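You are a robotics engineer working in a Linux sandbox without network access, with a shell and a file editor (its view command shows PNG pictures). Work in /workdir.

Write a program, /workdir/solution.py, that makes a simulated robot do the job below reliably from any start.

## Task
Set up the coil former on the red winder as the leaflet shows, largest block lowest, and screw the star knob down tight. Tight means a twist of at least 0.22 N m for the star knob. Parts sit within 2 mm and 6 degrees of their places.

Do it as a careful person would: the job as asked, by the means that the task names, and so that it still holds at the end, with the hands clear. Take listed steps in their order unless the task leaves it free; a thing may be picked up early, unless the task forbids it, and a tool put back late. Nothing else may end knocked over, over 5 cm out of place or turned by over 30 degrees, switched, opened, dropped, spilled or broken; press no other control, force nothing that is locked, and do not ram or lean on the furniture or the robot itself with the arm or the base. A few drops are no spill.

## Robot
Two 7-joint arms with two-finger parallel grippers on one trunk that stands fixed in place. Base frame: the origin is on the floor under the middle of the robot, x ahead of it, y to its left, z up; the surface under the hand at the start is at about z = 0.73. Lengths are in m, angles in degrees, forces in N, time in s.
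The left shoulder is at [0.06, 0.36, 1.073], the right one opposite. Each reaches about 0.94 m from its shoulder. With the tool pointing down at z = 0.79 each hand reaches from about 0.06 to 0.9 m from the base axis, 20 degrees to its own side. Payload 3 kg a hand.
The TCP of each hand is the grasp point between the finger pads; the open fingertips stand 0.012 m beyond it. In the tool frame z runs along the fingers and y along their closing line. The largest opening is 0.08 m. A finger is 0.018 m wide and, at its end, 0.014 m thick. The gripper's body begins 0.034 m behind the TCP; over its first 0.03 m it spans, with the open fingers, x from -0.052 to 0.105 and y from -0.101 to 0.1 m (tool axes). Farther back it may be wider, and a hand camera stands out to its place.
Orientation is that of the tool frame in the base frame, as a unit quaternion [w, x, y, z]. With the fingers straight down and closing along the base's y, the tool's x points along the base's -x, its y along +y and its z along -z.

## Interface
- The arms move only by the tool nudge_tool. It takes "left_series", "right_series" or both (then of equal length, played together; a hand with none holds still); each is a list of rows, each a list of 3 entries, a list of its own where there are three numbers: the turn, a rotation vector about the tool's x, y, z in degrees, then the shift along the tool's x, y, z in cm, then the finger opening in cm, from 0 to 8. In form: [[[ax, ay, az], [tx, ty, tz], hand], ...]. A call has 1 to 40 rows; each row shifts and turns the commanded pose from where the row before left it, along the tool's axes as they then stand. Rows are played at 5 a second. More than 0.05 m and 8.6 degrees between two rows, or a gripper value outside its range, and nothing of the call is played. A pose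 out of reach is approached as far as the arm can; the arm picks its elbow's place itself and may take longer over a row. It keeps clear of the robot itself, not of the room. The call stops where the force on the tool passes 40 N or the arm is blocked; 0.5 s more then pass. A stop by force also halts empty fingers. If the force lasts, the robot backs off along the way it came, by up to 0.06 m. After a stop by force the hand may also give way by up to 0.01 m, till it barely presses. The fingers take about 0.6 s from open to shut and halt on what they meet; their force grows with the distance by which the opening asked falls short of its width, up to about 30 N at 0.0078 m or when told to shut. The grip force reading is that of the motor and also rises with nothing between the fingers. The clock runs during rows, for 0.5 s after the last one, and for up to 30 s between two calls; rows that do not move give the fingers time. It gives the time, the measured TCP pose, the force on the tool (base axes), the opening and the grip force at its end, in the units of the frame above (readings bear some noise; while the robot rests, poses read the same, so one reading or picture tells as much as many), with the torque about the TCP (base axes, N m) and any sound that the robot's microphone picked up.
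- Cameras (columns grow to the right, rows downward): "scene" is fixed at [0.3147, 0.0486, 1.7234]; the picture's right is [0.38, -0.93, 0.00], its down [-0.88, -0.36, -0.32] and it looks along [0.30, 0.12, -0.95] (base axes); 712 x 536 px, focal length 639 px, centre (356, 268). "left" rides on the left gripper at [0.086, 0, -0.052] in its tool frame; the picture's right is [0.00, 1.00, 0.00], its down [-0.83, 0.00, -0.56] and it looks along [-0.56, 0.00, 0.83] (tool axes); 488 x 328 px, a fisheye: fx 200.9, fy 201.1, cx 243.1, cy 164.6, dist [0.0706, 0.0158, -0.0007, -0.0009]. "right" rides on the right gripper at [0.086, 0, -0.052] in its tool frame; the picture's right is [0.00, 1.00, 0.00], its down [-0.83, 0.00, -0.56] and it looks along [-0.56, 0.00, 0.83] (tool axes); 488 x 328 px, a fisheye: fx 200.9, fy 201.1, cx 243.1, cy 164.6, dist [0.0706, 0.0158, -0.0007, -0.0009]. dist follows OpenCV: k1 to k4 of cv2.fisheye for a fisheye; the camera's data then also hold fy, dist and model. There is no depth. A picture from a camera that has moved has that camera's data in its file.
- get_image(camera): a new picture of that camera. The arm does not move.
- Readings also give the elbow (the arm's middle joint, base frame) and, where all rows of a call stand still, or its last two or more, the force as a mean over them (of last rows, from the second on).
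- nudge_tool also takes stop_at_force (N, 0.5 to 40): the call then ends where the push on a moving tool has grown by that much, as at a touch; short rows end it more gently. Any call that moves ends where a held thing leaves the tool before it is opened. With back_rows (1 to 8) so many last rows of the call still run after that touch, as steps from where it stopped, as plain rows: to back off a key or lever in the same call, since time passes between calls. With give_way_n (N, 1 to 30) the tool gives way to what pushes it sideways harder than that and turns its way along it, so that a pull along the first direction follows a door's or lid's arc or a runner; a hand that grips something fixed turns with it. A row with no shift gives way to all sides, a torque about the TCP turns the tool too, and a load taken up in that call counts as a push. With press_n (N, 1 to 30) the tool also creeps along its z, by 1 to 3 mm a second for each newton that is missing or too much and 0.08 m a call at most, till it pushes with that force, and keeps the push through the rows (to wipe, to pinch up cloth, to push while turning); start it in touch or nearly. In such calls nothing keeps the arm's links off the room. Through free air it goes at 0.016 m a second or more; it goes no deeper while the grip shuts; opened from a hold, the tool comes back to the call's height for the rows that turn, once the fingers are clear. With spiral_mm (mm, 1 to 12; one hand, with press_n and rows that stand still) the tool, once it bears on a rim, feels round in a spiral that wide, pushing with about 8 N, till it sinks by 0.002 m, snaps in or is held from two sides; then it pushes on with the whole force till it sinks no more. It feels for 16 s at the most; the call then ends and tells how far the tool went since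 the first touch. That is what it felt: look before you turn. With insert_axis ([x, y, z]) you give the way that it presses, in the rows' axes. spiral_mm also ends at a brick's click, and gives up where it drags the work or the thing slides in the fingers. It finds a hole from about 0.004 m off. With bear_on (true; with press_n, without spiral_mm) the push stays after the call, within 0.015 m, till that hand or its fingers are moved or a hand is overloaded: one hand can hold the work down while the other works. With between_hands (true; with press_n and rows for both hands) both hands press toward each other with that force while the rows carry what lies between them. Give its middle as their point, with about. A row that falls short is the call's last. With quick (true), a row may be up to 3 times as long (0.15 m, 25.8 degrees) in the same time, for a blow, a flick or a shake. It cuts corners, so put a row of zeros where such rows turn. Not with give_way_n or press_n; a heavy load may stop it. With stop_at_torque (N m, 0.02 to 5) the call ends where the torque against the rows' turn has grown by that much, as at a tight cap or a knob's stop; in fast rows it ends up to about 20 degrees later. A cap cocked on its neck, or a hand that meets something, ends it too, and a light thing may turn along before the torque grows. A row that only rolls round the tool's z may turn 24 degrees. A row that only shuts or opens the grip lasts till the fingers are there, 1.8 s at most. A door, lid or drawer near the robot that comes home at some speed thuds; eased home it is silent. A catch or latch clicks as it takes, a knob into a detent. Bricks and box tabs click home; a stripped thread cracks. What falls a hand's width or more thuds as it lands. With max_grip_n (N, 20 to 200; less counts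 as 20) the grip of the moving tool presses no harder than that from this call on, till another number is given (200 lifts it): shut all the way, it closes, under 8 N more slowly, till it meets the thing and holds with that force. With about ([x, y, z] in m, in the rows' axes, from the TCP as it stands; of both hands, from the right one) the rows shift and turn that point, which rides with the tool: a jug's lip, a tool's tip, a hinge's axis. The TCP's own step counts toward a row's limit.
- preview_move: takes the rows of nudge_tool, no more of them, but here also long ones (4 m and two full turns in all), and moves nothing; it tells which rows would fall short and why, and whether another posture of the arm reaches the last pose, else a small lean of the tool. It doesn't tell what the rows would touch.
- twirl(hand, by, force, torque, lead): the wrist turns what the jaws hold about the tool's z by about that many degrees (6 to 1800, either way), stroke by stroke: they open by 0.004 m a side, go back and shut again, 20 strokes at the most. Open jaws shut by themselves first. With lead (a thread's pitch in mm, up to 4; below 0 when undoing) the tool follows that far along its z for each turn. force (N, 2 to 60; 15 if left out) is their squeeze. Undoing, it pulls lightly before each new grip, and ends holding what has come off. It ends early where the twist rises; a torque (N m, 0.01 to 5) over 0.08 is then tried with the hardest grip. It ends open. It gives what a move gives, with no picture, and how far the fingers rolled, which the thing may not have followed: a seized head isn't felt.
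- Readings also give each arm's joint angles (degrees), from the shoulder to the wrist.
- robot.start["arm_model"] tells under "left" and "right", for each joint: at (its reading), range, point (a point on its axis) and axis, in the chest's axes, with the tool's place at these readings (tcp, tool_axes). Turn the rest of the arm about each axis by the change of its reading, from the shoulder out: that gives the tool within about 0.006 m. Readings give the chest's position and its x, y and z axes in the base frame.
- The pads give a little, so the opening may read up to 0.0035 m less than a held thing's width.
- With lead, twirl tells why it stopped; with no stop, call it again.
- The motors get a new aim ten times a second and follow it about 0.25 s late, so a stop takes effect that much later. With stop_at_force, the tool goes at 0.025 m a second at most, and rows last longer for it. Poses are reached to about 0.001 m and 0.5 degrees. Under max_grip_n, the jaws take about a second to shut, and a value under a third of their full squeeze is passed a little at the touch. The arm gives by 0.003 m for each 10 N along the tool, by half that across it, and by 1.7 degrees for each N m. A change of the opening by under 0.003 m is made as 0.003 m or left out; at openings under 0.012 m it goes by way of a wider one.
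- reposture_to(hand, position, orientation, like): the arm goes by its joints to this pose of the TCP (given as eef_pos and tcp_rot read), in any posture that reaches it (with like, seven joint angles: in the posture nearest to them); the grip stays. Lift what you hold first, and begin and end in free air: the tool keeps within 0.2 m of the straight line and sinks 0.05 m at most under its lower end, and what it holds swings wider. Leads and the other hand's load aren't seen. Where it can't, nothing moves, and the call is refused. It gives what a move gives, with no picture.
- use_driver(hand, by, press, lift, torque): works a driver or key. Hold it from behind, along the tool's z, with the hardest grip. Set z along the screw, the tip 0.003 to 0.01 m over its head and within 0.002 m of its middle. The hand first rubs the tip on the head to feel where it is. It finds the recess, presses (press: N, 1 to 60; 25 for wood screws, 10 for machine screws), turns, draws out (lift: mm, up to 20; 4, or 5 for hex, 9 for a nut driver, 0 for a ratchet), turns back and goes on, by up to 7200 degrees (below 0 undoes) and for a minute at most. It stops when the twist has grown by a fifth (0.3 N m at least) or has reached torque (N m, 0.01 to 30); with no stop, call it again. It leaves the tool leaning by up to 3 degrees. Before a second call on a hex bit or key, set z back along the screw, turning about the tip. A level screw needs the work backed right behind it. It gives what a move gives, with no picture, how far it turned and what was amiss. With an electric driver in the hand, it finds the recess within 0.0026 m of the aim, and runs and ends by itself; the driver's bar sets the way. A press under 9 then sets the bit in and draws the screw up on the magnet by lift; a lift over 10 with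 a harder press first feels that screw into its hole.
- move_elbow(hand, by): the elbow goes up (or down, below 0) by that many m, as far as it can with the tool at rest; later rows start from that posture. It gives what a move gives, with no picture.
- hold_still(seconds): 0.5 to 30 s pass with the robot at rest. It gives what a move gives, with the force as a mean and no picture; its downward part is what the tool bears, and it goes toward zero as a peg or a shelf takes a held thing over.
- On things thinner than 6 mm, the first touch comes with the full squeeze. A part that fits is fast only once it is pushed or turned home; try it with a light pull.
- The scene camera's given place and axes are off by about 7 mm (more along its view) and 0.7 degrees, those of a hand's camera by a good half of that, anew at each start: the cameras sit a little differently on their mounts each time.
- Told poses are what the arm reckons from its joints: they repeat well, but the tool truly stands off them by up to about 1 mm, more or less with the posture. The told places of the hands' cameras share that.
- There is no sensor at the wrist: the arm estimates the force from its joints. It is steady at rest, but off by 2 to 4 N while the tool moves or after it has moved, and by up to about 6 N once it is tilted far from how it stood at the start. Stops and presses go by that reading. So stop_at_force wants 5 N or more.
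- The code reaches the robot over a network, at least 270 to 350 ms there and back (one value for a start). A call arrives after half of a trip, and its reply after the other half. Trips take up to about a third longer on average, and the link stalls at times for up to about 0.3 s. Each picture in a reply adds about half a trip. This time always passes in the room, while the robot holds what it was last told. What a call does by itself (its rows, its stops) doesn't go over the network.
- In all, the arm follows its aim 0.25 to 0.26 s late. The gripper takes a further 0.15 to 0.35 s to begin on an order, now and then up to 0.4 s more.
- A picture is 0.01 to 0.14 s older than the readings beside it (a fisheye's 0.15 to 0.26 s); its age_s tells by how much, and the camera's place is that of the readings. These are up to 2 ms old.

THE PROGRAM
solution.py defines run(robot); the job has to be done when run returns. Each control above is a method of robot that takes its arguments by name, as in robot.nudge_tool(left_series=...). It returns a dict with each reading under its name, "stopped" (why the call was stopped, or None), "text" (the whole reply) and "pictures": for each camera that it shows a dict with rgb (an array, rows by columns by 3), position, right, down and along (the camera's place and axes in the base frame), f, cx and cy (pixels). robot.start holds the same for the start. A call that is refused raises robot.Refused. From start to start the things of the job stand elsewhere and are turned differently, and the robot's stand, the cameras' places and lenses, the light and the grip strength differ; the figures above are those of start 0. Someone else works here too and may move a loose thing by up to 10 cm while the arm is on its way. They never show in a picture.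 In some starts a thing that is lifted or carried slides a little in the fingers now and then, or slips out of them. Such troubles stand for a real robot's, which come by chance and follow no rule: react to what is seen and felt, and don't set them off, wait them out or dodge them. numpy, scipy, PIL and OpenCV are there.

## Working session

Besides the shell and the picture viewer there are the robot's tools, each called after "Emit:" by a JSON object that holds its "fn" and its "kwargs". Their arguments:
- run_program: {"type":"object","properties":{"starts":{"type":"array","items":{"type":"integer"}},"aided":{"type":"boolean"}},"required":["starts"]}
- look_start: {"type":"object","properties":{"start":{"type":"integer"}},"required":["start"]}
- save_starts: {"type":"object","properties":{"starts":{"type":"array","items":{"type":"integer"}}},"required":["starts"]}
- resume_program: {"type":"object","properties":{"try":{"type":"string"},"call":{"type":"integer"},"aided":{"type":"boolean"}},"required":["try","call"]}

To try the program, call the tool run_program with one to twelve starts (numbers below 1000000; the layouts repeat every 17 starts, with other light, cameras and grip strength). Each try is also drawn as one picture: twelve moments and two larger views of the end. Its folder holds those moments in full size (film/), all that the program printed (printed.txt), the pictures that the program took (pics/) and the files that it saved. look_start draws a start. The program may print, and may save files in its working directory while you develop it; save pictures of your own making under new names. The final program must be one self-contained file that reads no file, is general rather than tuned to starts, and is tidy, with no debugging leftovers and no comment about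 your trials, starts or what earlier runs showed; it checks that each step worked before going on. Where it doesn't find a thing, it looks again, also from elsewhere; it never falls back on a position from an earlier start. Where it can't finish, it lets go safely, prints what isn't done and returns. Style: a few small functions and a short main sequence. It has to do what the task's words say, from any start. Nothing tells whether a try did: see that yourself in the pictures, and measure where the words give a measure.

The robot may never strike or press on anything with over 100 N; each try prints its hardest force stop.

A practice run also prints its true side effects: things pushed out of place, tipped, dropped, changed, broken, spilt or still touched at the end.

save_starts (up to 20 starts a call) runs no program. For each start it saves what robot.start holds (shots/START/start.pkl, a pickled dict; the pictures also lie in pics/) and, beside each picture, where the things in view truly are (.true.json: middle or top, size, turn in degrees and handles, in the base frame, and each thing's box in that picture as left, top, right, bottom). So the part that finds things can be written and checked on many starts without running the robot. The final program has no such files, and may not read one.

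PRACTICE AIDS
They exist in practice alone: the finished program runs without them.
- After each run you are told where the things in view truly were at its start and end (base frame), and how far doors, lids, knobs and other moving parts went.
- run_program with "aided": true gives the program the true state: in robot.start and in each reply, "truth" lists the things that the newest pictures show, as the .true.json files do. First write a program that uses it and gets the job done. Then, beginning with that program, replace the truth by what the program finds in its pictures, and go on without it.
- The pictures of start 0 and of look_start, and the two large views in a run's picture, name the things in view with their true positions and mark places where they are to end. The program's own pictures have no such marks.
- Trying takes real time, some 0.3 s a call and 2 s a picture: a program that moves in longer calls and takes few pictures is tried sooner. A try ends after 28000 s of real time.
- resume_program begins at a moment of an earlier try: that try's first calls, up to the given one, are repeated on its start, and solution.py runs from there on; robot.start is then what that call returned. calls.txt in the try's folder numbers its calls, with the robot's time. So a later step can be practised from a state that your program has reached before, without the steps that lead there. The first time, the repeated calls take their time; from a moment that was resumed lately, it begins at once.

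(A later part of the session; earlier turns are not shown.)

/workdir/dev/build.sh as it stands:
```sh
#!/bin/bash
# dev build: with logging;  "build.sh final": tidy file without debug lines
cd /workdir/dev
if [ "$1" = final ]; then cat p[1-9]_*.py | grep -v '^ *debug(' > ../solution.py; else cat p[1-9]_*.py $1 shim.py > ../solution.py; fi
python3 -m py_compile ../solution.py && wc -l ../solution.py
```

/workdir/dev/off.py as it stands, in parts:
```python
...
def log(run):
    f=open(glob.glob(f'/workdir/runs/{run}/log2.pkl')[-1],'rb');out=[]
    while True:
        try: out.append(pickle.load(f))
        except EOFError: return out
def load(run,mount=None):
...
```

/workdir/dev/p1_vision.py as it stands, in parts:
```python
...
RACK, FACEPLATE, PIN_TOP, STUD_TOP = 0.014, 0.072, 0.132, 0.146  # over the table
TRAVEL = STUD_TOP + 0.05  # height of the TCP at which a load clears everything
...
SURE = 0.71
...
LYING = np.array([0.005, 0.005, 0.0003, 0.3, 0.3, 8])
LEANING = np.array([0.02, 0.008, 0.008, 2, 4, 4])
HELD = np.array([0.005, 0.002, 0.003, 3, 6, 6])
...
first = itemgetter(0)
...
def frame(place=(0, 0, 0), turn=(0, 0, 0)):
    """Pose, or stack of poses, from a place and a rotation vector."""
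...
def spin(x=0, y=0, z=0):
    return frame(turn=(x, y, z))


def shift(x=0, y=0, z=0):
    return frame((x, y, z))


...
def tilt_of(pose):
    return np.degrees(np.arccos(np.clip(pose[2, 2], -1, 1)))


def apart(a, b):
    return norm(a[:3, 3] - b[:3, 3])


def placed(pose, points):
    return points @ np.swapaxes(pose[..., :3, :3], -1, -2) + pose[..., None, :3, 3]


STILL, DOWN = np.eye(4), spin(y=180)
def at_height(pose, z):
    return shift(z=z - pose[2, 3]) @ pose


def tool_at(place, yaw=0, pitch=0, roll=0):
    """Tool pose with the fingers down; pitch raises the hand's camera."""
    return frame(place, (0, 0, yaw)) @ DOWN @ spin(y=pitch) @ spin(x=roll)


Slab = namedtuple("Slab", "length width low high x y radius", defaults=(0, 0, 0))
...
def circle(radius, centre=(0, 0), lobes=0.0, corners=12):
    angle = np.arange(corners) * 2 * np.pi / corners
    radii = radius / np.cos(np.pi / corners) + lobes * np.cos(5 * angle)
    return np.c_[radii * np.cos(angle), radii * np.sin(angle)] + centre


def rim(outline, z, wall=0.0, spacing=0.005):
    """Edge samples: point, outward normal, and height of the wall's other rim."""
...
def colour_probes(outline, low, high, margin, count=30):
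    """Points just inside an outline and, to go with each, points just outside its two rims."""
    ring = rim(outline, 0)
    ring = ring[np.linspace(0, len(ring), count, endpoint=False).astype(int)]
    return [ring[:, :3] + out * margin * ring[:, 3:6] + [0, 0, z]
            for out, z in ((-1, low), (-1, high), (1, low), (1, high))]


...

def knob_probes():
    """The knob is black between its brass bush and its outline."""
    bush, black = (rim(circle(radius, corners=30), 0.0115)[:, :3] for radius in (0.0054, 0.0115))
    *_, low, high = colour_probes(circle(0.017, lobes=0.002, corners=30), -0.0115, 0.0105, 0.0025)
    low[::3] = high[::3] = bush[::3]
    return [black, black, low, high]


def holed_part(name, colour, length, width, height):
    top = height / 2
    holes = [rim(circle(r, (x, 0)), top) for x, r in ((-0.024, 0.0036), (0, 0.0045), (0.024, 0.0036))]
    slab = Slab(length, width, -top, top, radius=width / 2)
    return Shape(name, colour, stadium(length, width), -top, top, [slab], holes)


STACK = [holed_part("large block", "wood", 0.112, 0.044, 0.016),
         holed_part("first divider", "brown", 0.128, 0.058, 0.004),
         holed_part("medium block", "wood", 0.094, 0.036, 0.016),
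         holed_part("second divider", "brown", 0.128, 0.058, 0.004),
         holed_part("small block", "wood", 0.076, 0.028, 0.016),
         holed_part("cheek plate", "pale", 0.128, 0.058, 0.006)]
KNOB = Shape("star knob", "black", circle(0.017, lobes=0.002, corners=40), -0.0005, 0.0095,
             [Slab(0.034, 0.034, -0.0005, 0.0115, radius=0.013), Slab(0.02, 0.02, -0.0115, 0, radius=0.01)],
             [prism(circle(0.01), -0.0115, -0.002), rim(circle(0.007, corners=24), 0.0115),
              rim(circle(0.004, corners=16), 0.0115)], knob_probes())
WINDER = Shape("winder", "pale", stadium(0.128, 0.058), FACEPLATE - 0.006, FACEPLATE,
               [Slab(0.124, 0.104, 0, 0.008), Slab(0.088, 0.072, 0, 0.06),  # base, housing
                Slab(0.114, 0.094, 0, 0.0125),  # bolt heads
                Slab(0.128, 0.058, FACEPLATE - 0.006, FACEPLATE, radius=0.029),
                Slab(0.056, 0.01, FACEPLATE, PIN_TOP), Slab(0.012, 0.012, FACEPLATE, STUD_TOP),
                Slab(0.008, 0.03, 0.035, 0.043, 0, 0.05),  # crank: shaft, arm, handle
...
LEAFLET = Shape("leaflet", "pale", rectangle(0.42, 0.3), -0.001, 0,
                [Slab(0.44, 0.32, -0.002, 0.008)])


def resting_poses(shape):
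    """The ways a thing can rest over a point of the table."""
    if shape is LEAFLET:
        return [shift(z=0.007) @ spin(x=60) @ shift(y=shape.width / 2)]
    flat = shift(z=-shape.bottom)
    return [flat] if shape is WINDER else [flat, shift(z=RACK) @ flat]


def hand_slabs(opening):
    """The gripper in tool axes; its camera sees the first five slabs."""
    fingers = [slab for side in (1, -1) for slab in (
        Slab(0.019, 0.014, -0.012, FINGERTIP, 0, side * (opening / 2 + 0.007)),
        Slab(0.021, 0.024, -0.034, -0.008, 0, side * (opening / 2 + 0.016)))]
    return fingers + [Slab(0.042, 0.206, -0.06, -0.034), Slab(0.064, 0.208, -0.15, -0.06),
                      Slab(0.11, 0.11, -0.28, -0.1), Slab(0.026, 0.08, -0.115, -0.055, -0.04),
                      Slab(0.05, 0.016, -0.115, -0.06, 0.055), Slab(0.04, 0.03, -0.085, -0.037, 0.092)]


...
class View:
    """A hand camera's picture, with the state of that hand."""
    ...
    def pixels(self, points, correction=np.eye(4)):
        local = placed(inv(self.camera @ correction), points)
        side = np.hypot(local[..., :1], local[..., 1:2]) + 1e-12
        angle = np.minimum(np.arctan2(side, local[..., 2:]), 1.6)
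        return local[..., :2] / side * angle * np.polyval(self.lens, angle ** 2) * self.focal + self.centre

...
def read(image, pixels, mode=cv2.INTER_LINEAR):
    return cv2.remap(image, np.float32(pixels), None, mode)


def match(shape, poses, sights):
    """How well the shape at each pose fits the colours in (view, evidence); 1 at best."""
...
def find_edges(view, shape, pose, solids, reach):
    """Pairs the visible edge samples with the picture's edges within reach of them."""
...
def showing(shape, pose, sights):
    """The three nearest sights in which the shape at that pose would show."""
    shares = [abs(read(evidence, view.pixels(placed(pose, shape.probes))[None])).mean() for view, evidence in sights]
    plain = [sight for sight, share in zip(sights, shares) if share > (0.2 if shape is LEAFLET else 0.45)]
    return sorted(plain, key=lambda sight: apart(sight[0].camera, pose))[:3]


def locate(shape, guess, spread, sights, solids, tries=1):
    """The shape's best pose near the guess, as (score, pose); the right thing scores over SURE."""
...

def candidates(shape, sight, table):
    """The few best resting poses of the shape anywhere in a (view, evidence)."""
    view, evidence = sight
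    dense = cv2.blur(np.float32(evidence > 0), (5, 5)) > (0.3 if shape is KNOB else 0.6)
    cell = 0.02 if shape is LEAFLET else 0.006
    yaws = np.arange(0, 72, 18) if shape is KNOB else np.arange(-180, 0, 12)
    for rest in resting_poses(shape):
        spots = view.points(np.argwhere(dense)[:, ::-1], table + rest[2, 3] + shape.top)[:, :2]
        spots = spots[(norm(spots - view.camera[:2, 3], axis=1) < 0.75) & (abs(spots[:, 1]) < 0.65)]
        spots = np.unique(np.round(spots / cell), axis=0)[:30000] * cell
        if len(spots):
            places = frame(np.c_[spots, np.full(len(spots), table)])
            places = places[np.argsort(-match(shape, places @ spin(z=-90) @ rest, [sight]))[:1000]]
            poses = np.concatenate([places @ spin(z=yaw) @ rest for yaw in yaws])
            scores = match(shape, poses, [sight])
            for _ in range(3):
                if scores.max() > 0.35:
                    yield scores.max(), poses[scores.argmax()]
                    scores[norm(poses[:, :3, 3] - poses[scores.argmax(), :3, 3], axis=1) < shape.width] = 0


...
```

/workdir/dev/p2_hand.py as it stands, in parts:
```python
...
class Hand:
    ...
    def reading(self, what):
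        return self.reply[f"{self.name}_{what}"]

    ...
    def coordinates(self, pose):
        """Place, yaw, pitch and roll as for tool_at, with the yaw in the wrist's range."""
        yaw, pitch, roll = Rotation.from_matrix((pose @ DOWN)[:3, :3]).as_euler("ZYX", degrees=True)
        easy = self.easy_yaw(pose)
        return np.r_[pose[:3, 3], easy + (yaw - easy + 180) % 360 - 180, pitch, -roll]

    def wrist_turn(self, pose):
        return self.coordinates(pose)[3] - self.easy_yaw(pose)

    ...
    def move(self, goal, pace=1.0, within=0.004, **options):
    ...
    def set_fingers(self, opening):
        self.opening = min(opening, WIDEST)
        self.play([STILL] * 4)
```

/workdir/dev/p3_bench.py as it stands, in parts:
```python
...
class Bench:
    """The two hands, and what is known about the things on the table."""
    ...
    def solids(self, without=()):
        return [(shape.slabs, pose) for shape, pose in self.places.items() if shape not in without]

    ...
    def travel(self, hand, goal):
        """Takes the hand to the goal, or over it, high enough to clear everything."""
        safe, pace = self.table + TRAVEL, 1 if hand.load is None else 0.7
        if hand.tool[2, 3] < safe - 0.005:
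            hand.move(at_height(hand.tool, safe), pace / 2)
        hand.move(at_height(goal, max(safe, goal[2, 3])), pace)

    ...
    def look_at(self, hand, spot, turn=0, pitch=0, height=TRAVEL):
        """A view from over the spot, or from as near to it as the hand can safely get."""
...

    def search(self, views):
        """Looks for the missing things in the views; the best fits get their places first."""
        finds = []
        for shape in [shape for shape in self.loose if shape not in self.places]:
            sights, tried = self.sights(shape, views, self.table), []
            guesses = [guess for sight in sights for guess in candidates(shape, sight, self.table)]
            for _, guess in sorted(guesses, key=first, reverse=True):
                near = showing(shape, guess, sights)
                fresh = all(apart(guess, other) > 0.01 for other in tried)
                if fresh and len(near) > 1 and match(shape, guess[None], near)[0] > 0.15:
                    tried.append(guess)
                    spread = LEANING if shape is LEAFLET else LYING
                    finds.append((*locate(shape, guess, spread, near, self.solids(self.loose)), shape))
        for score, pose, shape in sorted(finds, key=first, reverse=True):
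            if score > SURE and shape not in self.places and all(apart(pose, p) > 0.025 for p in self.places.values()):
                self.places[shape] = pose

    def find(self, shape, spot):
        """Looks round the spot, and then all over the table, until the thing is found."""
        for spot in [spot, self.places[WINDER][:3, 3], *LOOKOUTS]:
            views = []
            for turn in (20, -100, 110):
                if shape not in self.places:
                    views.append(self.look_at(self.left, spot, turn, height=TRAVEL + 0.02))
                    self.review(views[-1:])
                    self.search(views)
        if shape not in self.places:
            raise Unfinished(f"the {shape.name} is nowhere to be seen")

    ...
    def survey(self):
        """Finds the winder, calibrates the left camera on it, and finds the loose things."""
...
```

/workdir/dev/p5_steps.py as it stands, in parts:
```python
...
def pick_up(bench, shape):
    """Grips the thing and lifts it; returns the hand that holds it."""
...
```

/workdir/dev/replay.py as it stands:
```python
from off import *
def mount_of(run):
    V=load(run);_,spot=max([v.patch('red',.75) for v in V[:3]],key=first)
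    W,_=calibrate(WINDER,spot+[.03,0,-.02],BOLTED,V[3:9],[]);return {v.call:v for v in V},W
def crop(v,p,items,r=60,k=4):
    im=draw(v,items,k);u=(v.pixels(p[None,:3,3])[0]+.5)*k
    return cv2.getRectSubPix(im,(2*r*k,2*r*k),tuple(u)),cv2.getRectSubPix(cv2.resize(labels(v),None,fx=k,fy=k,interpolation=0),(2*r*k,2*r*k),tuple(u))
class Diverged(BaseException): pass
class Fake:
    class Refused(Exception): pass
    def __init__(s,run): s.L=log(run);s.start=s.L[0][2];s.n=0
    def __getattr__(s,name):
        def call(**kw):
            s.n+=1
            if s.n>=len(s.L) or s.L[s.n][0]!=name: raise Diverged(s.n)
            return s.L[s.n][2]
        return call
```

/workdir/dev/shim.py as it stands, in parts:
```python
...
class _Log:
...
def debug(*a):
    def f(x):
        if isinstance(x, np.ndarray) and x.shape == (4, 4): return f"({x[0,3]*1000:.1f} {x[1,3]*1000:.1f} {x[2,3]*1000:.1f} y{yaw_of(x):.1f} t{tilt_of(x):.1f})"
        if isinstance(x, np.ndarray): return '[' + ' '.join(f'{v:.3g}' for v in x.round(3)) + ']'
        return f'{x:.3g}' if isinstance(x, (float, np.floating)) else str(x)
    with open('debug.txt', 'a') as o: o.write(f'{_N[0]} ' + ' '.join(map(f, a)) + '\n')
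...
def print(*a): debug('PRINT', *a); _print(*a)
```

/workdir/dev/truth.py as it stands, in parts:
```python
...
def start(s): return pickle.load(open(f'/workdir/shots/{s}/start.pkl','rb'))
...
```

```bash
cd /workdir/dev; cat > drops.py <<'E'


def run(robot):
    bench = Bench(robot)
    bench.survey()
    rng = np.random.default_rng(int(robot.start["pictures"]["left"]["rgb"].sum()))
    for shape in [STACK[0], STACK[2], STACK[4], KNOB, STACK[1], STACK[3], STACK[5]]:
        try:
            if shape not in bench.places: continue
            hand = pick_up(bench, shape)
            phase = rng.choice([0, rng.uniform(.5, .9), 1], p=[.3, .3, .4])
            if hand is bench.left and phase:
                seat = bench.seat(shape)
                tool = min((seat @ spin(z=t) @ inv(hand.load) for t in (0, 180)), key=lambda t: abs(hand.wrist_turn(t)))
                a, b = hand.coordinates(hand.tool), hand.coordinates(at_height(tool, hand.tool[2, 3]))
                c = a + (b - a) * phase
                hand.move(tool_at(c[:3] + rng.normal(0, .002, 3), *c[3:]), .7)
            hand.set_fingers(hand.reading("width") + .012); hand.load = None
            hand.set_fingers(0.08)
            spot = hand.tool[:3, 3]
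            debug("DROP", shape.name, phase, spot)
            for turn in (20, -100, 110): bench.look_at(bench.left, spot, turn, height=TRAVEL + 0.02)
        except Setback as e:
            debug("setback", e)
            for h in bench.hands:
                h.load = None; h.opening = .08; bench.travel(h, h.tool)
E
./build.sh drops.py
```

```text
1059 ../solution.py
```

Emit:
{"fn": "run_program", "kwargs": {"starts": [17,19,21,23,26,29], "aided": true}}

```text
start 17: the program ran to its end; ended at 299 s after 138 calls; force stops 0; side effects: none; picture: runs/017_start17/film.png
truly, at the start (base frame, m): large former block middle [0.525, 0.168, 0.738], turned 59.0 degrees; divider plate middle [0.585, 0.407, 0.746], turned -93.0 degrees; medium former block middle [0.611, -0.022, 0.738], turned 86.0 degrees; divider plate middle [0.68, 0.41, 0.746], turned -90.0 degrees; small former block middle [0.768, 0.176, 0.738], turned 43.0 degrees; cheek plate middle [0.77, 0.41, 0.747], turned -90.0 degrees; star knob middle [0.691, -0.051, 0.741], turned 172.0 degrees
truly, at the end (base frame, m): large former block middle [0.549, 0.154, 0.738], turned 80.0 degrees; divider plate middle [0.546, 0.182, 0.748], turned -96.0 degrees; medium former block middle [0.83, 0.22, 0.738], turned 90.0 degrees; divider plate middle [0.398, 0.184, 0.732], turned -119.0 degrees; small former block middle [0.791, 0.201, 0.738], turned -82.0 degrees; cheek plate middle [0.77, 0.41, 0.747], turned -90.0 degrees; star knob middle [0.59, 0.12, 0.744], turned -158.0 degrees; leaflet middle [0.95, 0.16, 0.863], turned -86.0 degrees
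calls 138 real 220 cpu 26

start 19: the program ran to its end; ended at 257 s after 120 calls; force stops 0; side effects: none; picture: runs/017_start19/film.png
truly, at the start (base frame, m): large former block middle [0.781, -0.113, 0.738], turned 81.0 degrees; divider plate middle [0.64, 0.26, 0.746], turned -90.0 degrees; medium former block middle [0.764, 0.009, 0.738], turned 85.0 degrees; divider plate middle [0.722, 0.259, 0.746], turned -90.0 degrees; small former block middle [0.467, -0.159, 0.738], turned 142.0 degrees; cheek plate middle [0.82, 0.26, 0.747], turned -90.0 degrees; star knob middle [0.616, 0.005, 0.741], turned 31.0 degrees
truly, at the end (base frame, m): large former block middle [0.781, -0.13, 0.738], turned 83.0 degrees; divider plate middle [0.64, 0.26, 0.746], turned -90.0 degrees; medium former block middle [0.748, -0.042, 0.738], turned 92.0 degrees; divider plate middle [0.782, 0.089, 0.732], turned -85.0 degrees; small former block middle [0.467, -0.158, 0.738], turned 142.0 degrees; cheek plate middle [0.455, 0.039, 0.733], turned -67.0 degrees; star knob middle [0.601, -0.085, 0.741], turned 23.0 degrees; leaflet middle [1.004, 0.094, 0.863], turned -86.0 degrees
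calls 120 real 210 cpu 28

start 21: the program ran to its end; ended at 332 s after 150 calls; force stops 0; side effects: fo cheek was dropped, not set down; fo large was dropped, not set down; picture: runs/017_start21/film.png
truly, at the start (base frame, m): large former block middle [0.564, 0.251, 0.738], turned 38.0 degrees; divider plate middle [0.64, 0.41, 0.746], turned -90.0 degrees; medium former block middle [0.66, 0.06, 0.738], turned 14.0 degrees; divider plate middle [0.721, 0.416, 0.746], turned -89.0 degrees; small former block middle [0.756, -0.136, 0.738], turned 70.0 degrees; cheek plate middle [0.82, 0.418, 0.747], turned -76.0 degrees; star knob middle [0.794, 0.084, 0.741], turned -160.0 degrees
truly, at the end (base frame, m): large former block middle [0.568, 0.257, 0.738], turned 30.0 degrees; divider plate middle [0.58, 0.261, 0.748], turned -82.0 degrees; medium former block middle [0.421, 0.124, 0.738], turned 136.0 degrees; divider plate middle [0.712, 0.416, 0.745], turned -91.0 degrees; small former block middle [0.755, -0.136, 0.738], turned 70.0 degrees; cheek plate middle [0.82, 0.417, 0.747], turned -76.0 degrees; star knob middle [0.594, 0.139, 0.741], turned 170.0 degrees; leaflet middle [1.014, 0.237, 0.863], turned -92.0 degrees
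calls 150 real 255 cpu 29

start 23: the program ran to its end; ended at 339 s after 153 calls; force stops 0; side effects: fo large was dropped, not set down; fo cheek was dropped, not set down; picture: runs/017_start23/film.png
truly, at the start (base frame, m): large former block middle [0.735, -0.005, 0.738], turned 108.0 degrees; divider plate middle [0.59, 0.21, 0.746], turned -90.0 degrees; medium former block middle [0.46, 0.07, 0.738], turned 42.0 degrees; divider plate middle [0.68, 0.21, 0.746], turned -90.0 degrees; small former block middle [0.543, -0.136, 0.738], turned 32.0 degrees; cheek plate middle [0.771, 0.217, 0.747], turned -91.0 degrees; star knob middle [0.755, 0.111, 0.741], turned 108.0 degrees
truly, at the end (base frame, m): large former block middle [0.753, -0.01, 0.738], turned 118.0 degrees; divider plate middle [0.678, 0.122, 0.732], turned 11.0 degrees; medium former block middle [0.325, -0.07, 0.738], turned 98.0 degrees; divider plate middle [0.781, 0.091, 0.734], turned -61.0 degrees; small former block middle [0.543, -0.136, 0.738], turned 32.0 degrees; cheek plate middle [0.666, 0.129, 0.738], turned -20.0 degrees; star knob middle [0.713, 0.059, 0.744], turned 63.0 degrees; leaflet middle [0.962, -0.02, 0.863], turned -90.0 degrees
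calls 153 real 239 cpu 36

start 26: the program ran to its end; ended at 333 s after 159 calls; force stops 0; side effects: none; picture: runs/017_start26/film.png
truly, at the start (base frame, m): large former block middle [0.611, -0.209, 0.738], turned -77.0 degrees; divider plate middle [0.59, 0.31, 0.746], turned -90.0 degrees; medium former block middle [0.746, 0.057, 0.738], turned 113.0 degrees; divider plate middle [0.689, 0.315, 0.746], turned -91.0 degrees; small former block middle [0.688, -0.061, 0.738], turned 126.0 degrees; cheek plate middle [0.77, 0.31, 0.747], turned -90.0 degrees; star knob middle [0.477, 0.01, 0.741], turned -178.0 degrees
truly, at the end (base frame, m): large former block middle [0.425, 0.076, 0.738], turned -79.0 degrees; divider plate middle [0.709, 0.032, 0.753], turned -103.0 degrees; medium former block middle [0.488, 0.049, 0.748], turned 46.0 degrees; divider plate middle [0.772, 0.201, 0.732], turned 42.0 degrees; small former block middle [0.688, -0.061, 0.738], turned 126.0 degrees; cheek plate middle [0.458, 0.15, 0.743], turned -115.0 degrees; star knob middle [0.539, 0.09, 0.741], turned -22.0 degrees; leaflet middle [0.96, 0.095, 0.863], turned -92.0 degrees
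calls 159 real 257 cpu 29

start 29: the program ran to its end; ended at 296 s after 138 calls; force stops 0; side effects: none; picture: runs/017_start29/film.png
truly, at the start (base frame, m): large former block middle [0.806, 0.086, 0.738], turned -165.0 degrees; divider plate middle [0.643, 0.37, 0.746], turned -89.0 degrees; medium former block middle [0.586, 0.05, 0.738], turned -51.0 degrees; divider plate middle [0.722, 0.362, 0.746], turned -86.0 degrees; small former block middle [0.538, -0.143, 0.738], turned 37.0 degrees; cheek plate middle [0.813, 0.36, 0.747], turned -87.0 degrees; star knob middle [0.581, 0.154, 0.741], turned -149.0 degrees
truly, at the end (base frame, m): large former block middle [0.625, 0.298, 0.745], turned 165.0 degrees; divider plate middle [0.563, 0.216, 0.732], turned -141.0 degrees; medium former block middle [0.426, 0.07, 0.738], turned -118.0 degrees; divider plate middle [0.796, 0.266, 0.735], turned -36.0 degrees; small former block middle [0.66, 0.139, 0.81], turned 96.0 degrees; cheek plate middle [0.814, 0.36, 0.747], turned -86.0 degrees; star knob middle [0.58, 0.155, 0.741], turned -146.0 degrees; leaflet middle [1.008, 0.153, 0.863], turned -93.0 degrees
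calls 138 real 234 cpu 31
```

```bash
cd /workdir/dev; cat > t26.py <<'E'
"""drop cases -> drops.pkl"""
from replay import *
import re
N={s.name:s for s in [*STACK,KNOB]}
out=[];ims=[]
for d in sorted(glob.glob('/workdir/runs/017*')):
    run=os.path.basename(d);F=Fake(run);b=Bench(F);V=load(run,b.left.mount);it=iter(V);b.look_at=lambda *a,**k:next(it);b.survey()
    for l in open(d+'/debug.txt'):
        m=re.match(r'(\d+) DROP (\w+ \w+) (\S+) \[(.*)\]',l)
        if not m: continue
        vs=[v for v in V if v.call>int(m[1]) and v.mount is b.left.mount][:3];sh=N[m[2]];spot=np.array(m[4].split(),float)
        T=[t for v in vs for t in F.L[v.call][2]['truth'] if t['name'][:2]==('di' if 'div' in m[2] else m[2][:2])]
        b.places.pop(sh,None)
        if 'div' in m[2]:
            o=b.places.get(STACK[3 if sh is STACK[1] else 1]);t=max(T,key=lambda t:norm(o[:3,3]-t['centre']))
        else: t=T[-1]
        p=frame(t['centre'],(0,0,t['yaw']))
        out.append(dict(run=run,shape=m[2],true=p,spot=spot,table=b.table,places={s.name:q for s,q in b.places.items()},mount=b.left.mount.copy(),views=[(F.L[v.call][2]['pictures']['left'],v.tool,.08) for v in vs]))
        b.places[sh]=p
        v=min(vs,key=lambda v:norm(v.pixels(p[None,:3,3])[0]-[243,130]))
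        im=cv2.resize(crop(v,p,[],30 if sh is KNOB else 64,2)[0],(190,190));cv2.putText(im,f'{len(out)-1} p{float(m[3]):.1f} z{p[2,3]*1000-730:.0f}',(3,14),0,.45,(0,255,255));ims.append(im)
print(t)
pickle.dump(out,open('drops.pkl','wb'))
ims+=[ims[0]*0]*7
cv2.imwrite('m1.png',np.vstack([np.hstack(ims[i:i+7]) for i in range(0,len(out),7)]))
E
python3 t26.py
```

```text
{'name': 'cheek plate', 'centre': [0.814, 0.36, 0.747], 'size': [0.128, 0.058, 0.006], 'yaw': -86.0, 'tilt': 0, 'foot_top_z': [0.744, 0.75]}
```

View /workdir/dev/m1.png

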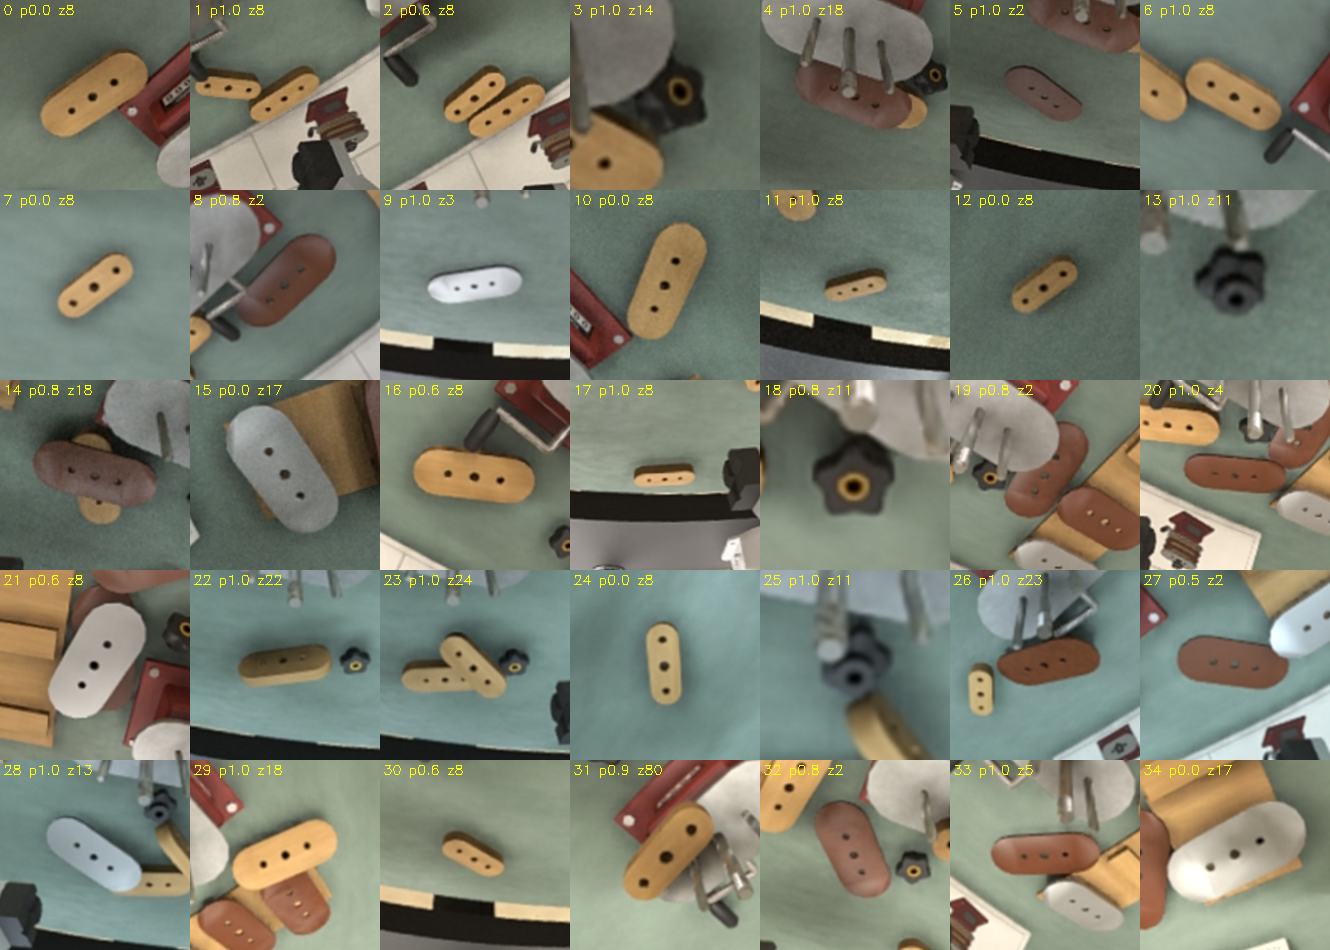

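```bash
cd /workdir/dev; cat t14.py t15.py; python3 - <<'E'
s=open('p1_vision.py').read()
s=s.replace('''    return [ring[:, :3] + out * margin * ring[:, 3:6] + [0, 0, z]
            for out, z in ((-1, low), (-1, high), (1, low), (1, high))]
''','''    return [ring[:, :3] + [0, 0, z] + out * (margin * ring[:, 3:6] + [0, 0, 0.0012 * up])
            for out in (-1, 1) for z, up in ((low, -1), (high, 1))]
''')
s=s.replace("LEANING = np.array","TUMBLED = np.array([0.008, 0.008, 0.008, 18, 14, 14])\nLEANING = np.array")
old=s[s.index("def resting_poses("):s.index("def hand_slabs(")]
s=s.replace(old,'''def resting_poses(shape, perch=None):
    """The ways a thing rests over a point of the table; with a perch's height, also after a fall."""
    if shape is LEAFLET:
        return [shift(z=0.007) @ spin(x=60) @ shift(y=shape.width / 2)]
    poses = [shift(z=z - shape.bottom) for z in ((0, RACK, 2 * RACK, perch) if perch else (0, RACK))]
    if perch:
        poses += [shift(z=shape.width / 2) @ spin(x=tilt) for tilt in (-90, -60, 60, 90)]
        poses += [poses[0] @ DOWN] * (shape is KNOB)
    return poses


''')
s=s.replace('''def candidates(shape, sight, table):
    """The few best resting poses of the shape anywhere in a (view, evidence)."""''','''def candidates(shape, sight, table, rests):
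    """The few best places anywhere in a (view, evidence) for each resting pose of the shape."""''').replace("for rest in resting_poses(shape):","for rest in rests:")
s=s.replace("    yaws = np.arange(0, 72, 18) if shape is KNOB else np.arange(-180, 0, 12)\n","    yaws = np.arange(-180, 0, 18 if shape is KNOB else 12)\n")
open('p1_vision.py','w').write(s)
s=open('p3_bench.py').read()
old=s[s.index("    def search("):s.index("    def find(")]
s=s.replace(old,'''    def finds(self, shape, views, rests, spread, tries=1):
        """Yields (score, pose, shape) for all that looks like the thing in two of the views or more."""
        sights, tried = self.sights(shape, views, self.table), []
        guesses = [guess for sight in sights for guess in candidates(shape, sight, self.table, rests)]
        for _, guess in sorted(guesses, key=first, reverse=True):
            near = showing(shape, guess, sights)
            fresh = all(apart(guess, other) > 0.01 or tilt_of(inv(other) @ guess) > 20 for other in tried)
            if fresh and len(near) > 1 and match(shape, guess[None], near)[0] > 0.15:
                tried.append(guess)
                yield *locate(shape, guess, spread, near, self.solids(self.loose), tries), shape

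    def search(self, views, fallen=None):
        """Looks for the missing things in the views; the best fits get their places first."""
        finds = []
        for shape in [shape for shape in self.loose if shape not in self.places]:
            finds += self.finds(shape, views, resting_poses(shape), LEANING if shape is LEAFLET else LYING)
            if shape is fallen:
                rests = resting_poses(shape, self.seat(shape)[2, 3] + shape.bottom - self.table)
                finds += self.finds(shape, views, rests, TUMBLED, 3)
        for score, pose, shape in sorted(finds, key=first, reverse=True):
            if score > SURE and shape not in self.places and all(apart(pose, p) > 0.025 for p in self.places.values()):
                self.places[shape] = pose

''')
open('p3_bench.py','w').write(s)
E
cat > dr.py <<'E'
from replay import *
N={s.name:s for s in [*STACK,KNOB,WINDER,LEAFLET]}
D=pickle.load(open('drops.pkl','rb'))
START=log('017_start17')[0][2]
class R: start=START
def case(c):
    b=Bench(R);b.table=c['table'];b.places={N[n]:p for n,p in c['places'].items()};m=c['mount'].copy()
    return b,N[c['shape']],[View(p,m,t,w) for p,t,w in c['views']]
E
python3 - <<'E'
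import sys;sys.path.insert(0,'/workdir/dev')
from dr import *
run='016_start39';F=Fake(run);b=Bench(F);V=load(run,b.left.mount);it=iter(V);b.look_at=lambda *a,**k:next(it);b.survey()
vs=[v for v in V if v.call>240][:3]
D.append(dict(run=run,shape='star knob',true=frame([.561,-.077,.748]),spot=0,table=b.table,places={s.name:b.places[s] for s in (WINDER,LEAFLET)},mount=b.left.mount.copy(),views=[(F.L[v.call][2]['pictures']['left'],v.tool,.055) for v in vs]))
pickle.dump(D,open('drops.pkl','wb'))
E
cat > t27.py <<'E'
from dr import *
for i in eval(sys.argv[1]):
    c=D[i];b,sh,V=case(c);t=time.process_time()
    A=list(b.finds(sh,V,resting_poses(sh),LYING));B=list(b.finds(sh,V,resting_poses(sh,FACEPLATE),TUMBLED,3))
    def best(F,near):
        F=[f for f in F if (apart(f[1],c['true'])<.02)==near and (near or all(apart(f[1],p)>.025 for p in b.places.values()))]
        if not F: return '-'
        s,p,_=max(F,key=first);return f'{s:.2f} d{apart(p,c["true"])*1000:.0f} t{tilt_of(p):.0f}'
    print(i,sh.name[:6],'z%.0f'%(c['true'][2,3]*1000-730),'flat',best(A,1),'| tumb',best(B,1),'| false',best(A,0),best(B,0),len(B),f'{time.process_time()-t:.0f}s',flush=True)
E
(timeout 570 python3 t27.py 'range(0,18)' > a.txt & timeout 570 python3 t27.py 'range(18,36)' > b.txt; wait); cat a.txt b.txt
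```

```text
from off import *
from multiprocessing import Pool
class Rb:
    def __init__(s,k): s.start=start(k%17)
def job(s):
    b=Bench(Rb(s));V=load(f'01[12]_start{s}',b.left.mount);T=true_scene(s);it=iter(V[:3]+V[4:10])
    b.look_at=lambda *a,**k: next(it)
    t=time.time();b.survey()
    print(s,round(time.time()-t,1),round(yaw_of(b.places[WINDER])),[round(float(apart(b.places[k],T[k])*1000),1) if k in b.places and k in T else k in b.places for k in b.loose])
    return {k.name:p for k,p in b.places.items()}
if __name__=='__main__': pickle.dump(Pool(2).map(job,range(17,34)),open('scenes.pkl','wb'))
from t14 import *
S=pickle.load(open('scenes.pkl','rb'));N={k.name:k for k in [WINDER,LEAFLET,KNOB,*STACK]}
def bench(s):
    b=Bench(Rb(s));b.places={N[k]:p for k,p in S[s].items()};b.table=b.places[WINDER][2,3];return b
def desc(b,sh,g):
    if g is None: return 'NONE'
    c=g.hand.coordinates(g.tool);rel=inv(b.places[sh])@g.tool@shift(z=FINGERTIP)
    return f"{g.hand.name[0]} c{g.cost:.1f} off{rel[0,3]*1000:.0f} sk{(c[3]-yaw_of(b.places[sh])+90)%180-90:.0f} p{c[4]:.0f} r{c[5]:.0f} o{g.opening*1000:.0f} room{gap(b.solids([sh]),placed(g.tool,hand_points(g.opening)))*1000:.0f} sl{(g.slide[:2]*1000).round()}"
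if __name__=='__main__':
  print(len(hand_points(.05)))
  for s in range(17):
    b=bench(s)
    for sh in [*STACK,KNOB]:
        if sh in b.places:
            t=time.time();g=plan_grip(b,sh,b.hands)
            if g is None or g.cost>.3: print(s,sh.name,desc(b,sh,g),round(time.time()-t,1))
        b.places[sh]=b.seat(sh)
0 large  z8 flat 0.92 d3 t0 | tumb 0.92 d3 t0 | false 0.44 d266 t0 0.61 d340 t50 54 20s
1 medium z8 flat 0.82 d3 t0 | tumb 0.82 d2 t1 | false 0.59 d268 t0 0.67 d216 t120 49 21s
2 small  z8 flat 0.78 d2 t0 | tumb 0.82 d1 t3 | false 0.58 d27 t0 0.70 d270 t76 57 19s
3 star k z14 flat 0.57 d5 t0 | tumb 0.84 d2 t52 | false 0.48 d284 t0 0.54 d387 t28 34 10s
4 first  z18 flat 0.74 d4 t0 | tumb 0.89 d2 t179 | false 0.45 d599 t0 0.60 d265 t59 25 9s
5 second z2 flat - | tumb - | false 0.48 d721 t0 0.55 d671 t68 17 6s
6 medium z8 flat 0.85 d1 t0 | tumb 0.87 d0 t0 | false 0.48 d273 t0 0.61 d287 t6 45 17s
7 small  z8 flat 0.87 d1 t0 | tumb 0.88 d0 t3 | false 0.49 d312 t0 0.62 d264 t106 54 18s
8 first  z2 flat 0.89 d1 t0 | tumb 0.90 d1 t0 | false 0.32 d415 t0 0.51 d28 t112 25 9s
9 cheek  z3 flat 0.78 d2 t0 | tumb 0.83 d7 t3 | false 0.49 d487 t0 0.75 d444 t43 39 14s
10 large  z8 flat 0.90 d2 t0 | tumb 0.91 d1 t2 | false 0.54 d310 t0 0.64 d274 t91 49 18s
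11 medium z8 flat - | tumb 0.68 d3 t76 | false 0.52 d454 t0 0.68 d625 t159 39 13s
12 small  z8 flat 0.90 d2 t0 | tumb 0.91 d2 t1 | false 0.47 d410 t0 0.59 d386 t13 36 17s
13 star k z11 flat 0.59 d3 t0 | tumb 0.78 d1 t177 | false 0.53 d631 t0 0.63 d730 t164 32 10s
14 second z18 flat 0.77 d4 t0 | tumb 0.86 d1 t2 | false 0.50 d656 t0 0.54 d66 t88 23 10s
15 cheek  z17 flat 0.94 d2 t0 | tumb 0.94 d2 t0 | false 0.57 d369 t0 0.74 d558 t20 31 15s
16 large  z8 flat 0.90 d2 t0 | tumb 0.92 d1 t176 | false 0.29 d501 t0 0.51 d218 t51 38 14s
17 medium z8 flat 0.59 d2 t0 | tumb 0.74 d8 t3 | false 0.54 d20 t0 0.58 d419 t75 55 17s
18 star k z11 flat 0.87 d1 t0 | tumb 0.88 d1 t0 | false 0.50 d281 t0 0.62 d21 t169 38 12s
19 first  z2 flat 0.84 d2 t0 | tumb 0.85 d1 t1 | false 0.42 d430 t0 0.59 d422 t59 26 11s
20 second z4 flat 0.81 d4 t0 | tumb 0.87 d2 t3 | false 0.42 d215 t0 0.53 d35 t100 31 12s
21 cheek  z8 flat 0.63 d6 t0 | tumb 0.93 d1 t0 | false 0.45 d403 t0 0.77 d188 t47 19 14s
22 large  z22 flat 0.52 d5 t0 | tumb 0.83 d5 t88 | false 0.46 d286 t0 0.58 d637 t22 41 15s
23 medium z24 flat 0.45 d4 t0 | tumb 0.78 d1 t22 | false 0.49 d299 t0 0.62 d359 t56 43 15s
24 small  z8 flat 0.88 d1 t0 | tumb 0.90 d1 t175 | false 0.49 d348 t0 0.60 d333 t39 50 16s
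25 star k z11 flat 0.52 d1 t0 | tumb 0.83 d2 t178 | false 0.48 d464 t0 0.57 d746 t153 36 10s
26 first  z23 flat 0.41 d13 t0 | tumb 0.88 d1 t20 | false 0.39 d25 t0 0.60 d25 t117 24 10s
27 second z2 flat 0.82 d2 t0 | tumb 0.83 d1 t0 | false 0.35 d371 t0 0.34 d371 t4 22 8s
28 cheek  z13 flat 0.72 d3 t0 | tumb 0.88 d2 t9 | false 0.53 d440 t0 0.66 d441 t139 38 14s
29 large  z18 flat 0.62 d2 t0 | tumb 0.88 d1 t148 | false 0.39 d67 t0 0.60 d168 t37 38 15s
30 medium z8 flat 0.61 d2 t0 | tumb 0.78 d7 t2 | false 0.45 d448 t0 0.57 d457 t28 48 16s
31 small  z80 flat - | tumb - | false 0.60 d250 t0 0.60 d233 t25 46 14s
32 first  z2 flat 0.86 d2 t0 | tumb 0.88 d1 t2 | false 0.38 d638 t0 0.54 d224 t58 22 10s
33 second z5 flat 0.77 d6 t0 | tumb 0.81 d2 t4 | false 0.40 d419 t0 0.54 d33 t112 30 12s
34 cheek  z17 flat 0.89 d2 t0 | tumb 0.91 d1 t1 | false 0.44 d389 t0 0.63 d231 t81 45 18s
35 star k z18 flat 0.57 d8 t0 | tumb 0.65 d5 t164 | false 0.56 d648 t0 0.57 d651 t12 37 9s
```

```bash
cd /workdir/dev; python3 - <<'E'
s=open('p1_vision.py').read()
old=s[s.index("def knob_probes("):s.index("def holed_part(")]
s=s.replace(old,'''def knob_probes():
    """The knob is black from its hub to its top, except for the brass bush there."""
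    hub, top, under, bush = (rim(circle(radius, corners=30), z)[:, :3] for radius, z in (
        (0.008, -0.0095), (0.013, 0.0105), (0.012, -0.0135), (0.0054, 0.0115)))
    *_, low, high = colour_probes(circle(0.017, lobes=0.002, corners=30), -0.0015, 0.0115, 0.0025)
    low[::3], high[::3] = under[::3], bush[::3]
    return [hub, top, low, high]


''')
s=s.replace("[Slab(0.44, 0.32, -0.002, 0.008)]","[Slab(0.44, 0.32, -0.1, 0.008)]")
open('p1_vision.py','w').write(s)
E
grep -n "hidden(" p*.py; python3 t27.py '[3,13,18,25,35]' & cat > t28.py <<'E'
from dr import *
ims=[]
for i in (3,13,35):
    c=D[i];b,sh,V=case(c);B=sorted([f for f in b.finds(sh,V,resting_poses(sh,FACEPLATE),TUMBLED,3) if apart(f[1],c['true'])<.02],key=first,reverse=True)
    print([(round(float(s),2),round(tilt_of(p))) for s,p,_ in B])
    ims.append(np.hstack([crop(v,c['true'],[(sh,B[0][1])],25,6)[0] for v in V]))
cv2.imwrite('m1.png',np.vstack(ims))
E
python3 t28.py; wait
```

```text
p1_vision.py:115:def hidden(solids, points, eye):
p1_vision.py:324:        blocked = hidden([self.hand, *solids], self.points(grid.reshape(-1, 2), z), self.camera[:3, 3])
p1_vision.py:374:    seen &= ~hidden([view.hand, (shape.slabs, pose), *solids], placed(pose, local), eye)
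3 star k z14 flat 0.46 d5 t0 | tumb 0.80 d2 t53 | false - - 11 4s
13 star k z11 flat 0.59 d6 t0 | tumb 0.84 d1 t177 | false 0.43 d683 t0 0.56 d700 t100 23 7s
18 star k z11 flat 0.70 d1 t0 | tumb 0.71 d1 t0 | false 0.32 d637 t0 0.45 d20 t89 21 7s
[(0.8, 53), (0.8, 53), (0.8, 52), (0.79, 52), (0.79, 52), (0.79, 52), (0.62, 141), (0.56, 113), (0.54, 82), (0.52, 86), (0.44, 52)]
[(0.84, 177), (0.84, 176), (0.7, 117), (0.67, 5), (0.66, 22), (0.66, 21), (0.66, 51), (0.64, 11), (0.64, 15), (0.64, 61), (0.64, 64), (0.63, 16), (0.62, 18), (0.6, 77), (0.6, 30)]
[(0.69, 87), (0.61, 163), (0.58, 17), (0.57, 20), (0.56, 14), (0.54, 39), (0.54, 20), (0.52, 41), (0.52, 57), (0.51, 54), (0.5, 35), (0.47, 55)]
25 star k z11 flat 0.54 d1 t0 | tumb 0.81 d2 t178 | false 0.36 d713 t0 0.46 d714 t98 23 7s
35 star k z18 flat 0.54 d8 t0 | tumb 0.69 d0 t87 | false 0.40 d676 t0 0.55 d668 t50 31 9s
```

View /workdir/dev/m1.png

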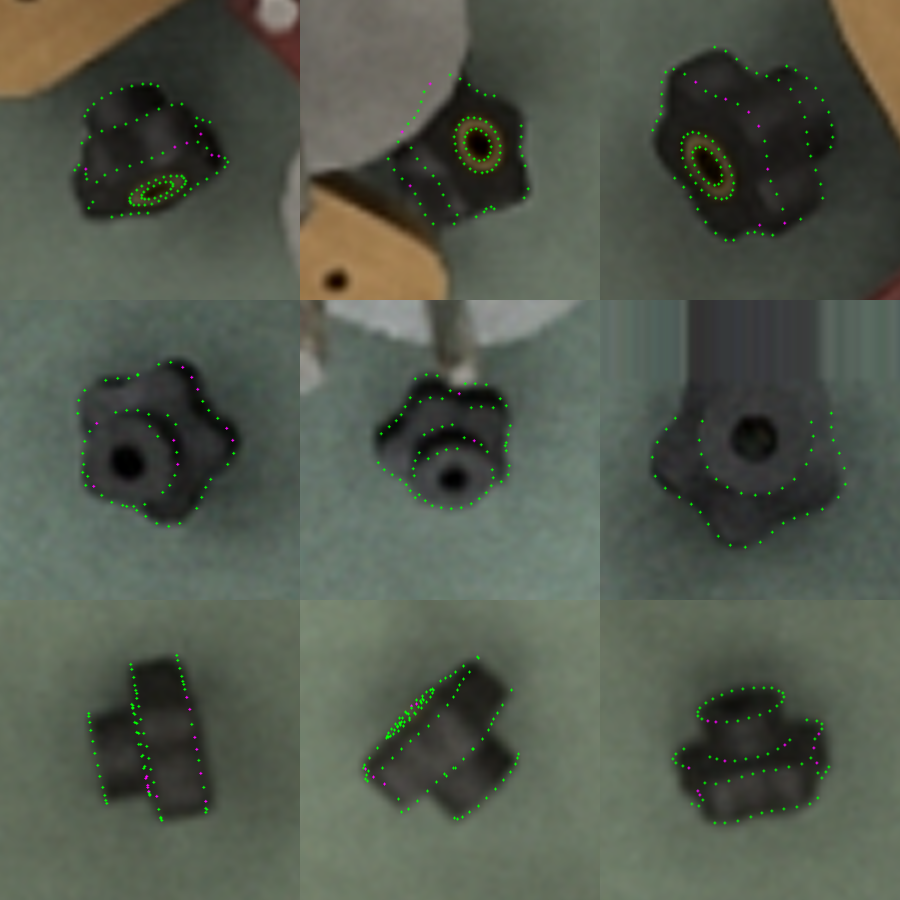

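```bash
cd /workdir/dev; python3 - <<'E'
s=open('p1_vision.py').read()
old=s[s.index("def knob_probes("):s.index("def holed_part(")]
s=s.replace(old,'''def knob_probes():
    """The knob is black from its hub to its top, except for the brass bush there."""
    body, top, hub, under, bush = (rim(circle(radius, corners=30), z)[:, :3] for radius, z in (
        (0.012, 0.009), (0.012, 0.0105), (0.008, -0.009), (0.012, -0.0135), (0.0054, 0.0115)))
    *_, low, high = colour_probes(circle(0.017, lobes=0.002, corners=30), -0.006, 0.0105, 0.0025)
    body[::6], low[::3], high[::3] = hub[::6], under[::3], bush[::3]
    return [body, top, low, high]


''')
open('p1_vision.py','w').write(s)
E
python3 t27.py '[3,13,18,25,35]' & python3 t28.py | cut -c1-120; wait; cp scenes.pkl scenes_old.pkl; python3 t14.py
```

```text
3 star k z14 flat 0.55 d5 t0 | tumb 0.78 d2 t52 | false 0.45 d269 t0 0.54 d310 t134 36 9s
13 star k z11 flat 0.59 d5 t0 | tumb 0.84 d1 t177 | false 0.57 d546 t0 0.66 d730 t169 29 8s
[(0.78, 52), (0.78, 52), (0.77, 53), (0.6, 87), (0.58, 58), (0.57, 169), (0.56, 83), (0.54, 82), (0.54, 70), (0.53, 57),
[(0.84, 177), (0.67, 18), (0.67, 13), (0.66, 33), (0.66, 28), (0.64, 98), (0.64, 27), (0.64, 85), (0.64, 60), (0.64, 73)
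[(0.68, 88), (0.66, 134), (0.6, 41), (0.59, 59), (0.59, 83), (0.59, 35), (0.59, 40), (0.58, 34), (0.57, 82), (0.56, 83),
18 star k z11 flat 0.83 d1 t0 | tumb 0.84 d0 t0 | false 0.51 d269 t0 0.56 d292 t47 40 10s
25 star k z11 flat 0.54 d1 t0 | tumb 0.82 d2 t178 | false 0.47 d708 t0 0.65 d428 t32 37 9s
35 star k z18 flat 0.59 d8 t0 | tumb 0.68 d0 t88 | false 0.53 d610 t0 0.60 d577 t18 44 12s
20 21.1 -90 [25.8, 0.2, 0.2, 0.6, 0.4, 0.6, 2.5, 0.8]
21 19.3 -90 [29.6, 1.6, 81.2, 2.1, 81.5, 2.9, 3.2, 2.0]
22 18.1 -90 [27.6, 1.9, 1.9, 1.8, 2.1, 1.8, 2.2, 2.6]
23 19.7 -90 [25.6, 1.4, 1.2, 1.4, 1.4, 1.3, 1.8, 1.0]
24 22.8 -90 [24.9, 1.2, 0.8, 1.0, 0.8, 1.1, 2.5, 0.7]
25 23.3 -90 [24.1, 1.8, 2.3, 1.6, 1.9, 2.1, 1.9, 2.2]
29 23.6 -90 [26.3, 1.2, 79.1, 0.6, 78.9, 1.2, 2.9, 0.9]
30 16.8 -90 [20.9, 2.6, 0.5, 1.1, 0.7, 2.5, 1.4, 1.4]
31 16.3 -90 [29.1, 1.1, 97.1, 1.2, 98.0, 1.6, 1.2, 1.2]
17 23.8 -90 [31.1, 2.8, 93.8, 2.1, 96.7, 2.4, 1.9, 2.0]
18 21.5 -90 [26.1, 1.2, 94.9, 1.3, 94.9, 1.0, 1.4, 0.5]
19 19.7 -90 [25.3, 0.8, 82.0, 0.9, 81.9, 1.2, 1.2, 0.6]
26 22.7 -90 [26.6, 1.0, 1.0, 1.5, 1.7, 1.1, 1.9, 0.7]
27 24.7 -90 [31.7, 0.6, 82.2, 0.9, 83.2, 0.8, 1.0, 0.7]
28 22.0 -90 [25.6, 0.8, 93.1, 0.7, 92.4, 1.8, 2.5, 0.7]
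32 22.7 -90 [26.7, 1.9, 94.8, 2.1, 98.8, False, 2.3, 1.5]
33 17.6 -90 [26.2, 1.2, 98.9, 2.0, 99.2, 0.8, 1.1, 0.6]
```

```bash
cd /workdir/dev; python3 -c "
import pickle;print([len(s) for s in pickle.load(open('scenes_old.pkl','rb'))])"; cat > t29.py <<'E'
from dr import *
def probes(zi,zl,zh,m,k):
    body, top, hub, under, bush = (rim(circle(radius, corners=30), z)[:, :3] for radius, z in (
        (0.0125, zi), (0.0125, 0.009), (0.008, -0.009), (0.012, -0.0135), (0.0054, 0.0115)))
    *_, low, high = colour_probes(circle(0.017, lobes=0.002, corners=30), zl, zh, m)
    body[::k], low[::3], high[::3] = hub[::k], under[::3], bush[::3]
    return np.vstack([body, top, low, high])
P=[probes(*a) for a in [(.009,-.006,.0105,.0025,6),(.009,-.003,.0125,.002,6),(.009,-.003,.013,.0015,6),(.009,-.003,.0125,.002,3),(.005,-.003,.0125,.002,30)]]
for i in (35,3,13,18):
    c=D[i];b,sh,V=case(c);B=sorted([f for f in b.finds(sh,V,resting_poses(sh,FACEPLATE),TUMBLED,3) if apart(f[1],c['true'])<.02],key=first,reverse=True)
    S=b.sights(sh,V,b.table);old=sh.probes
    for s,p,_ in [B[0]]+[f for f in B if tilt_of(inv(f[1])@B[0][1])>20][:3]:
        m=[]
        for q in P: sh.probes=q;m.append(match(sh,p[None],S)[0])
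        E=[find_edges(v,sh,p,b.solids(b.loose),.0005) for v in V]
        miss=np.hstack([((v.pixels(placed(p,e.local))-e.found)*e.across).sum(1)/e.vagueness for v,e in zip(V,E)]);st=np.hstack([e.strength for e in E]);w=np.exp(-(miss/2.5)**2)
        print(i,round(s,2),round(tilt_of(p)),np.array(m),np.array([(w*(st>0)).mean(),(w*st**.5).mean(),(w*st).mean()]))
    sh.probes=old
E
python3 t29.py
```

```text
[9, 9, 9, 9, 9, 9, 9, 9, 9, 9, 9, 9, 9, 9, 9, 9, 9]
35 0.68 88 [0.76 0.81 0.83 0.81 0.81] [0.64 0.57 0.54]
35 0.66 134 [0.81 0.77 0.77 0.76 0.76] [0.58 0.46 0.41]
35 0.6 41 [0.76 0.74 0.73 0.71 0.68] [0.53 0.36 0.3 ]
35 0.59 59 [0.81 0.78 0.78 0.71 0.82] [0.48 0.35 0.3 ]
3 0.78 52 [0.81 0.78 0.76 0.77 0.65] [0.77 0.71 0.68]
3 0.6 87 [0.8  0.75 0.75 0.63 0.85] [0.48 0.34 0.28]
3 0.58 58 [0.63 0.57 0.58 0.48 0.52] [0.46 0.28 0.21]
3 0.57 169 [0.45 0.44 0.42 0.42 0.4 ] [0.62 0.44 0.38]
13 0.84 177 [0.78 0.78 0.76 0.78 0.78] [0.88 0.85 0.83]
13 0.67 18 [0.68 0.67 0.66 0.67 0.66] [0.66 0.59 0.56]
13 0.67 13 [0.63 0.61 0.59 0.61 0.62] [0.69 0.63 0.61]
13 0.66 33 [0.8  0.78 0.78 0.78 0.78] [0.58 0.45 0.4 ]
18 0.84 0 [0.81 0.79 0.78 0.71 0.79] [0.86 0.82 0.81]
18 0.68 167 [0.59 0.56 0.53 0.51 0.59] [0.63 0.55 0.52]
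18 0.64 168 [0.59 0.6  0.58 0.53 0.63] [0.71 0.65 0.62]
18 0.45 78 [0.54 0.51 0.51 0.39 0.47] [0.44 0.34 0.31]
```

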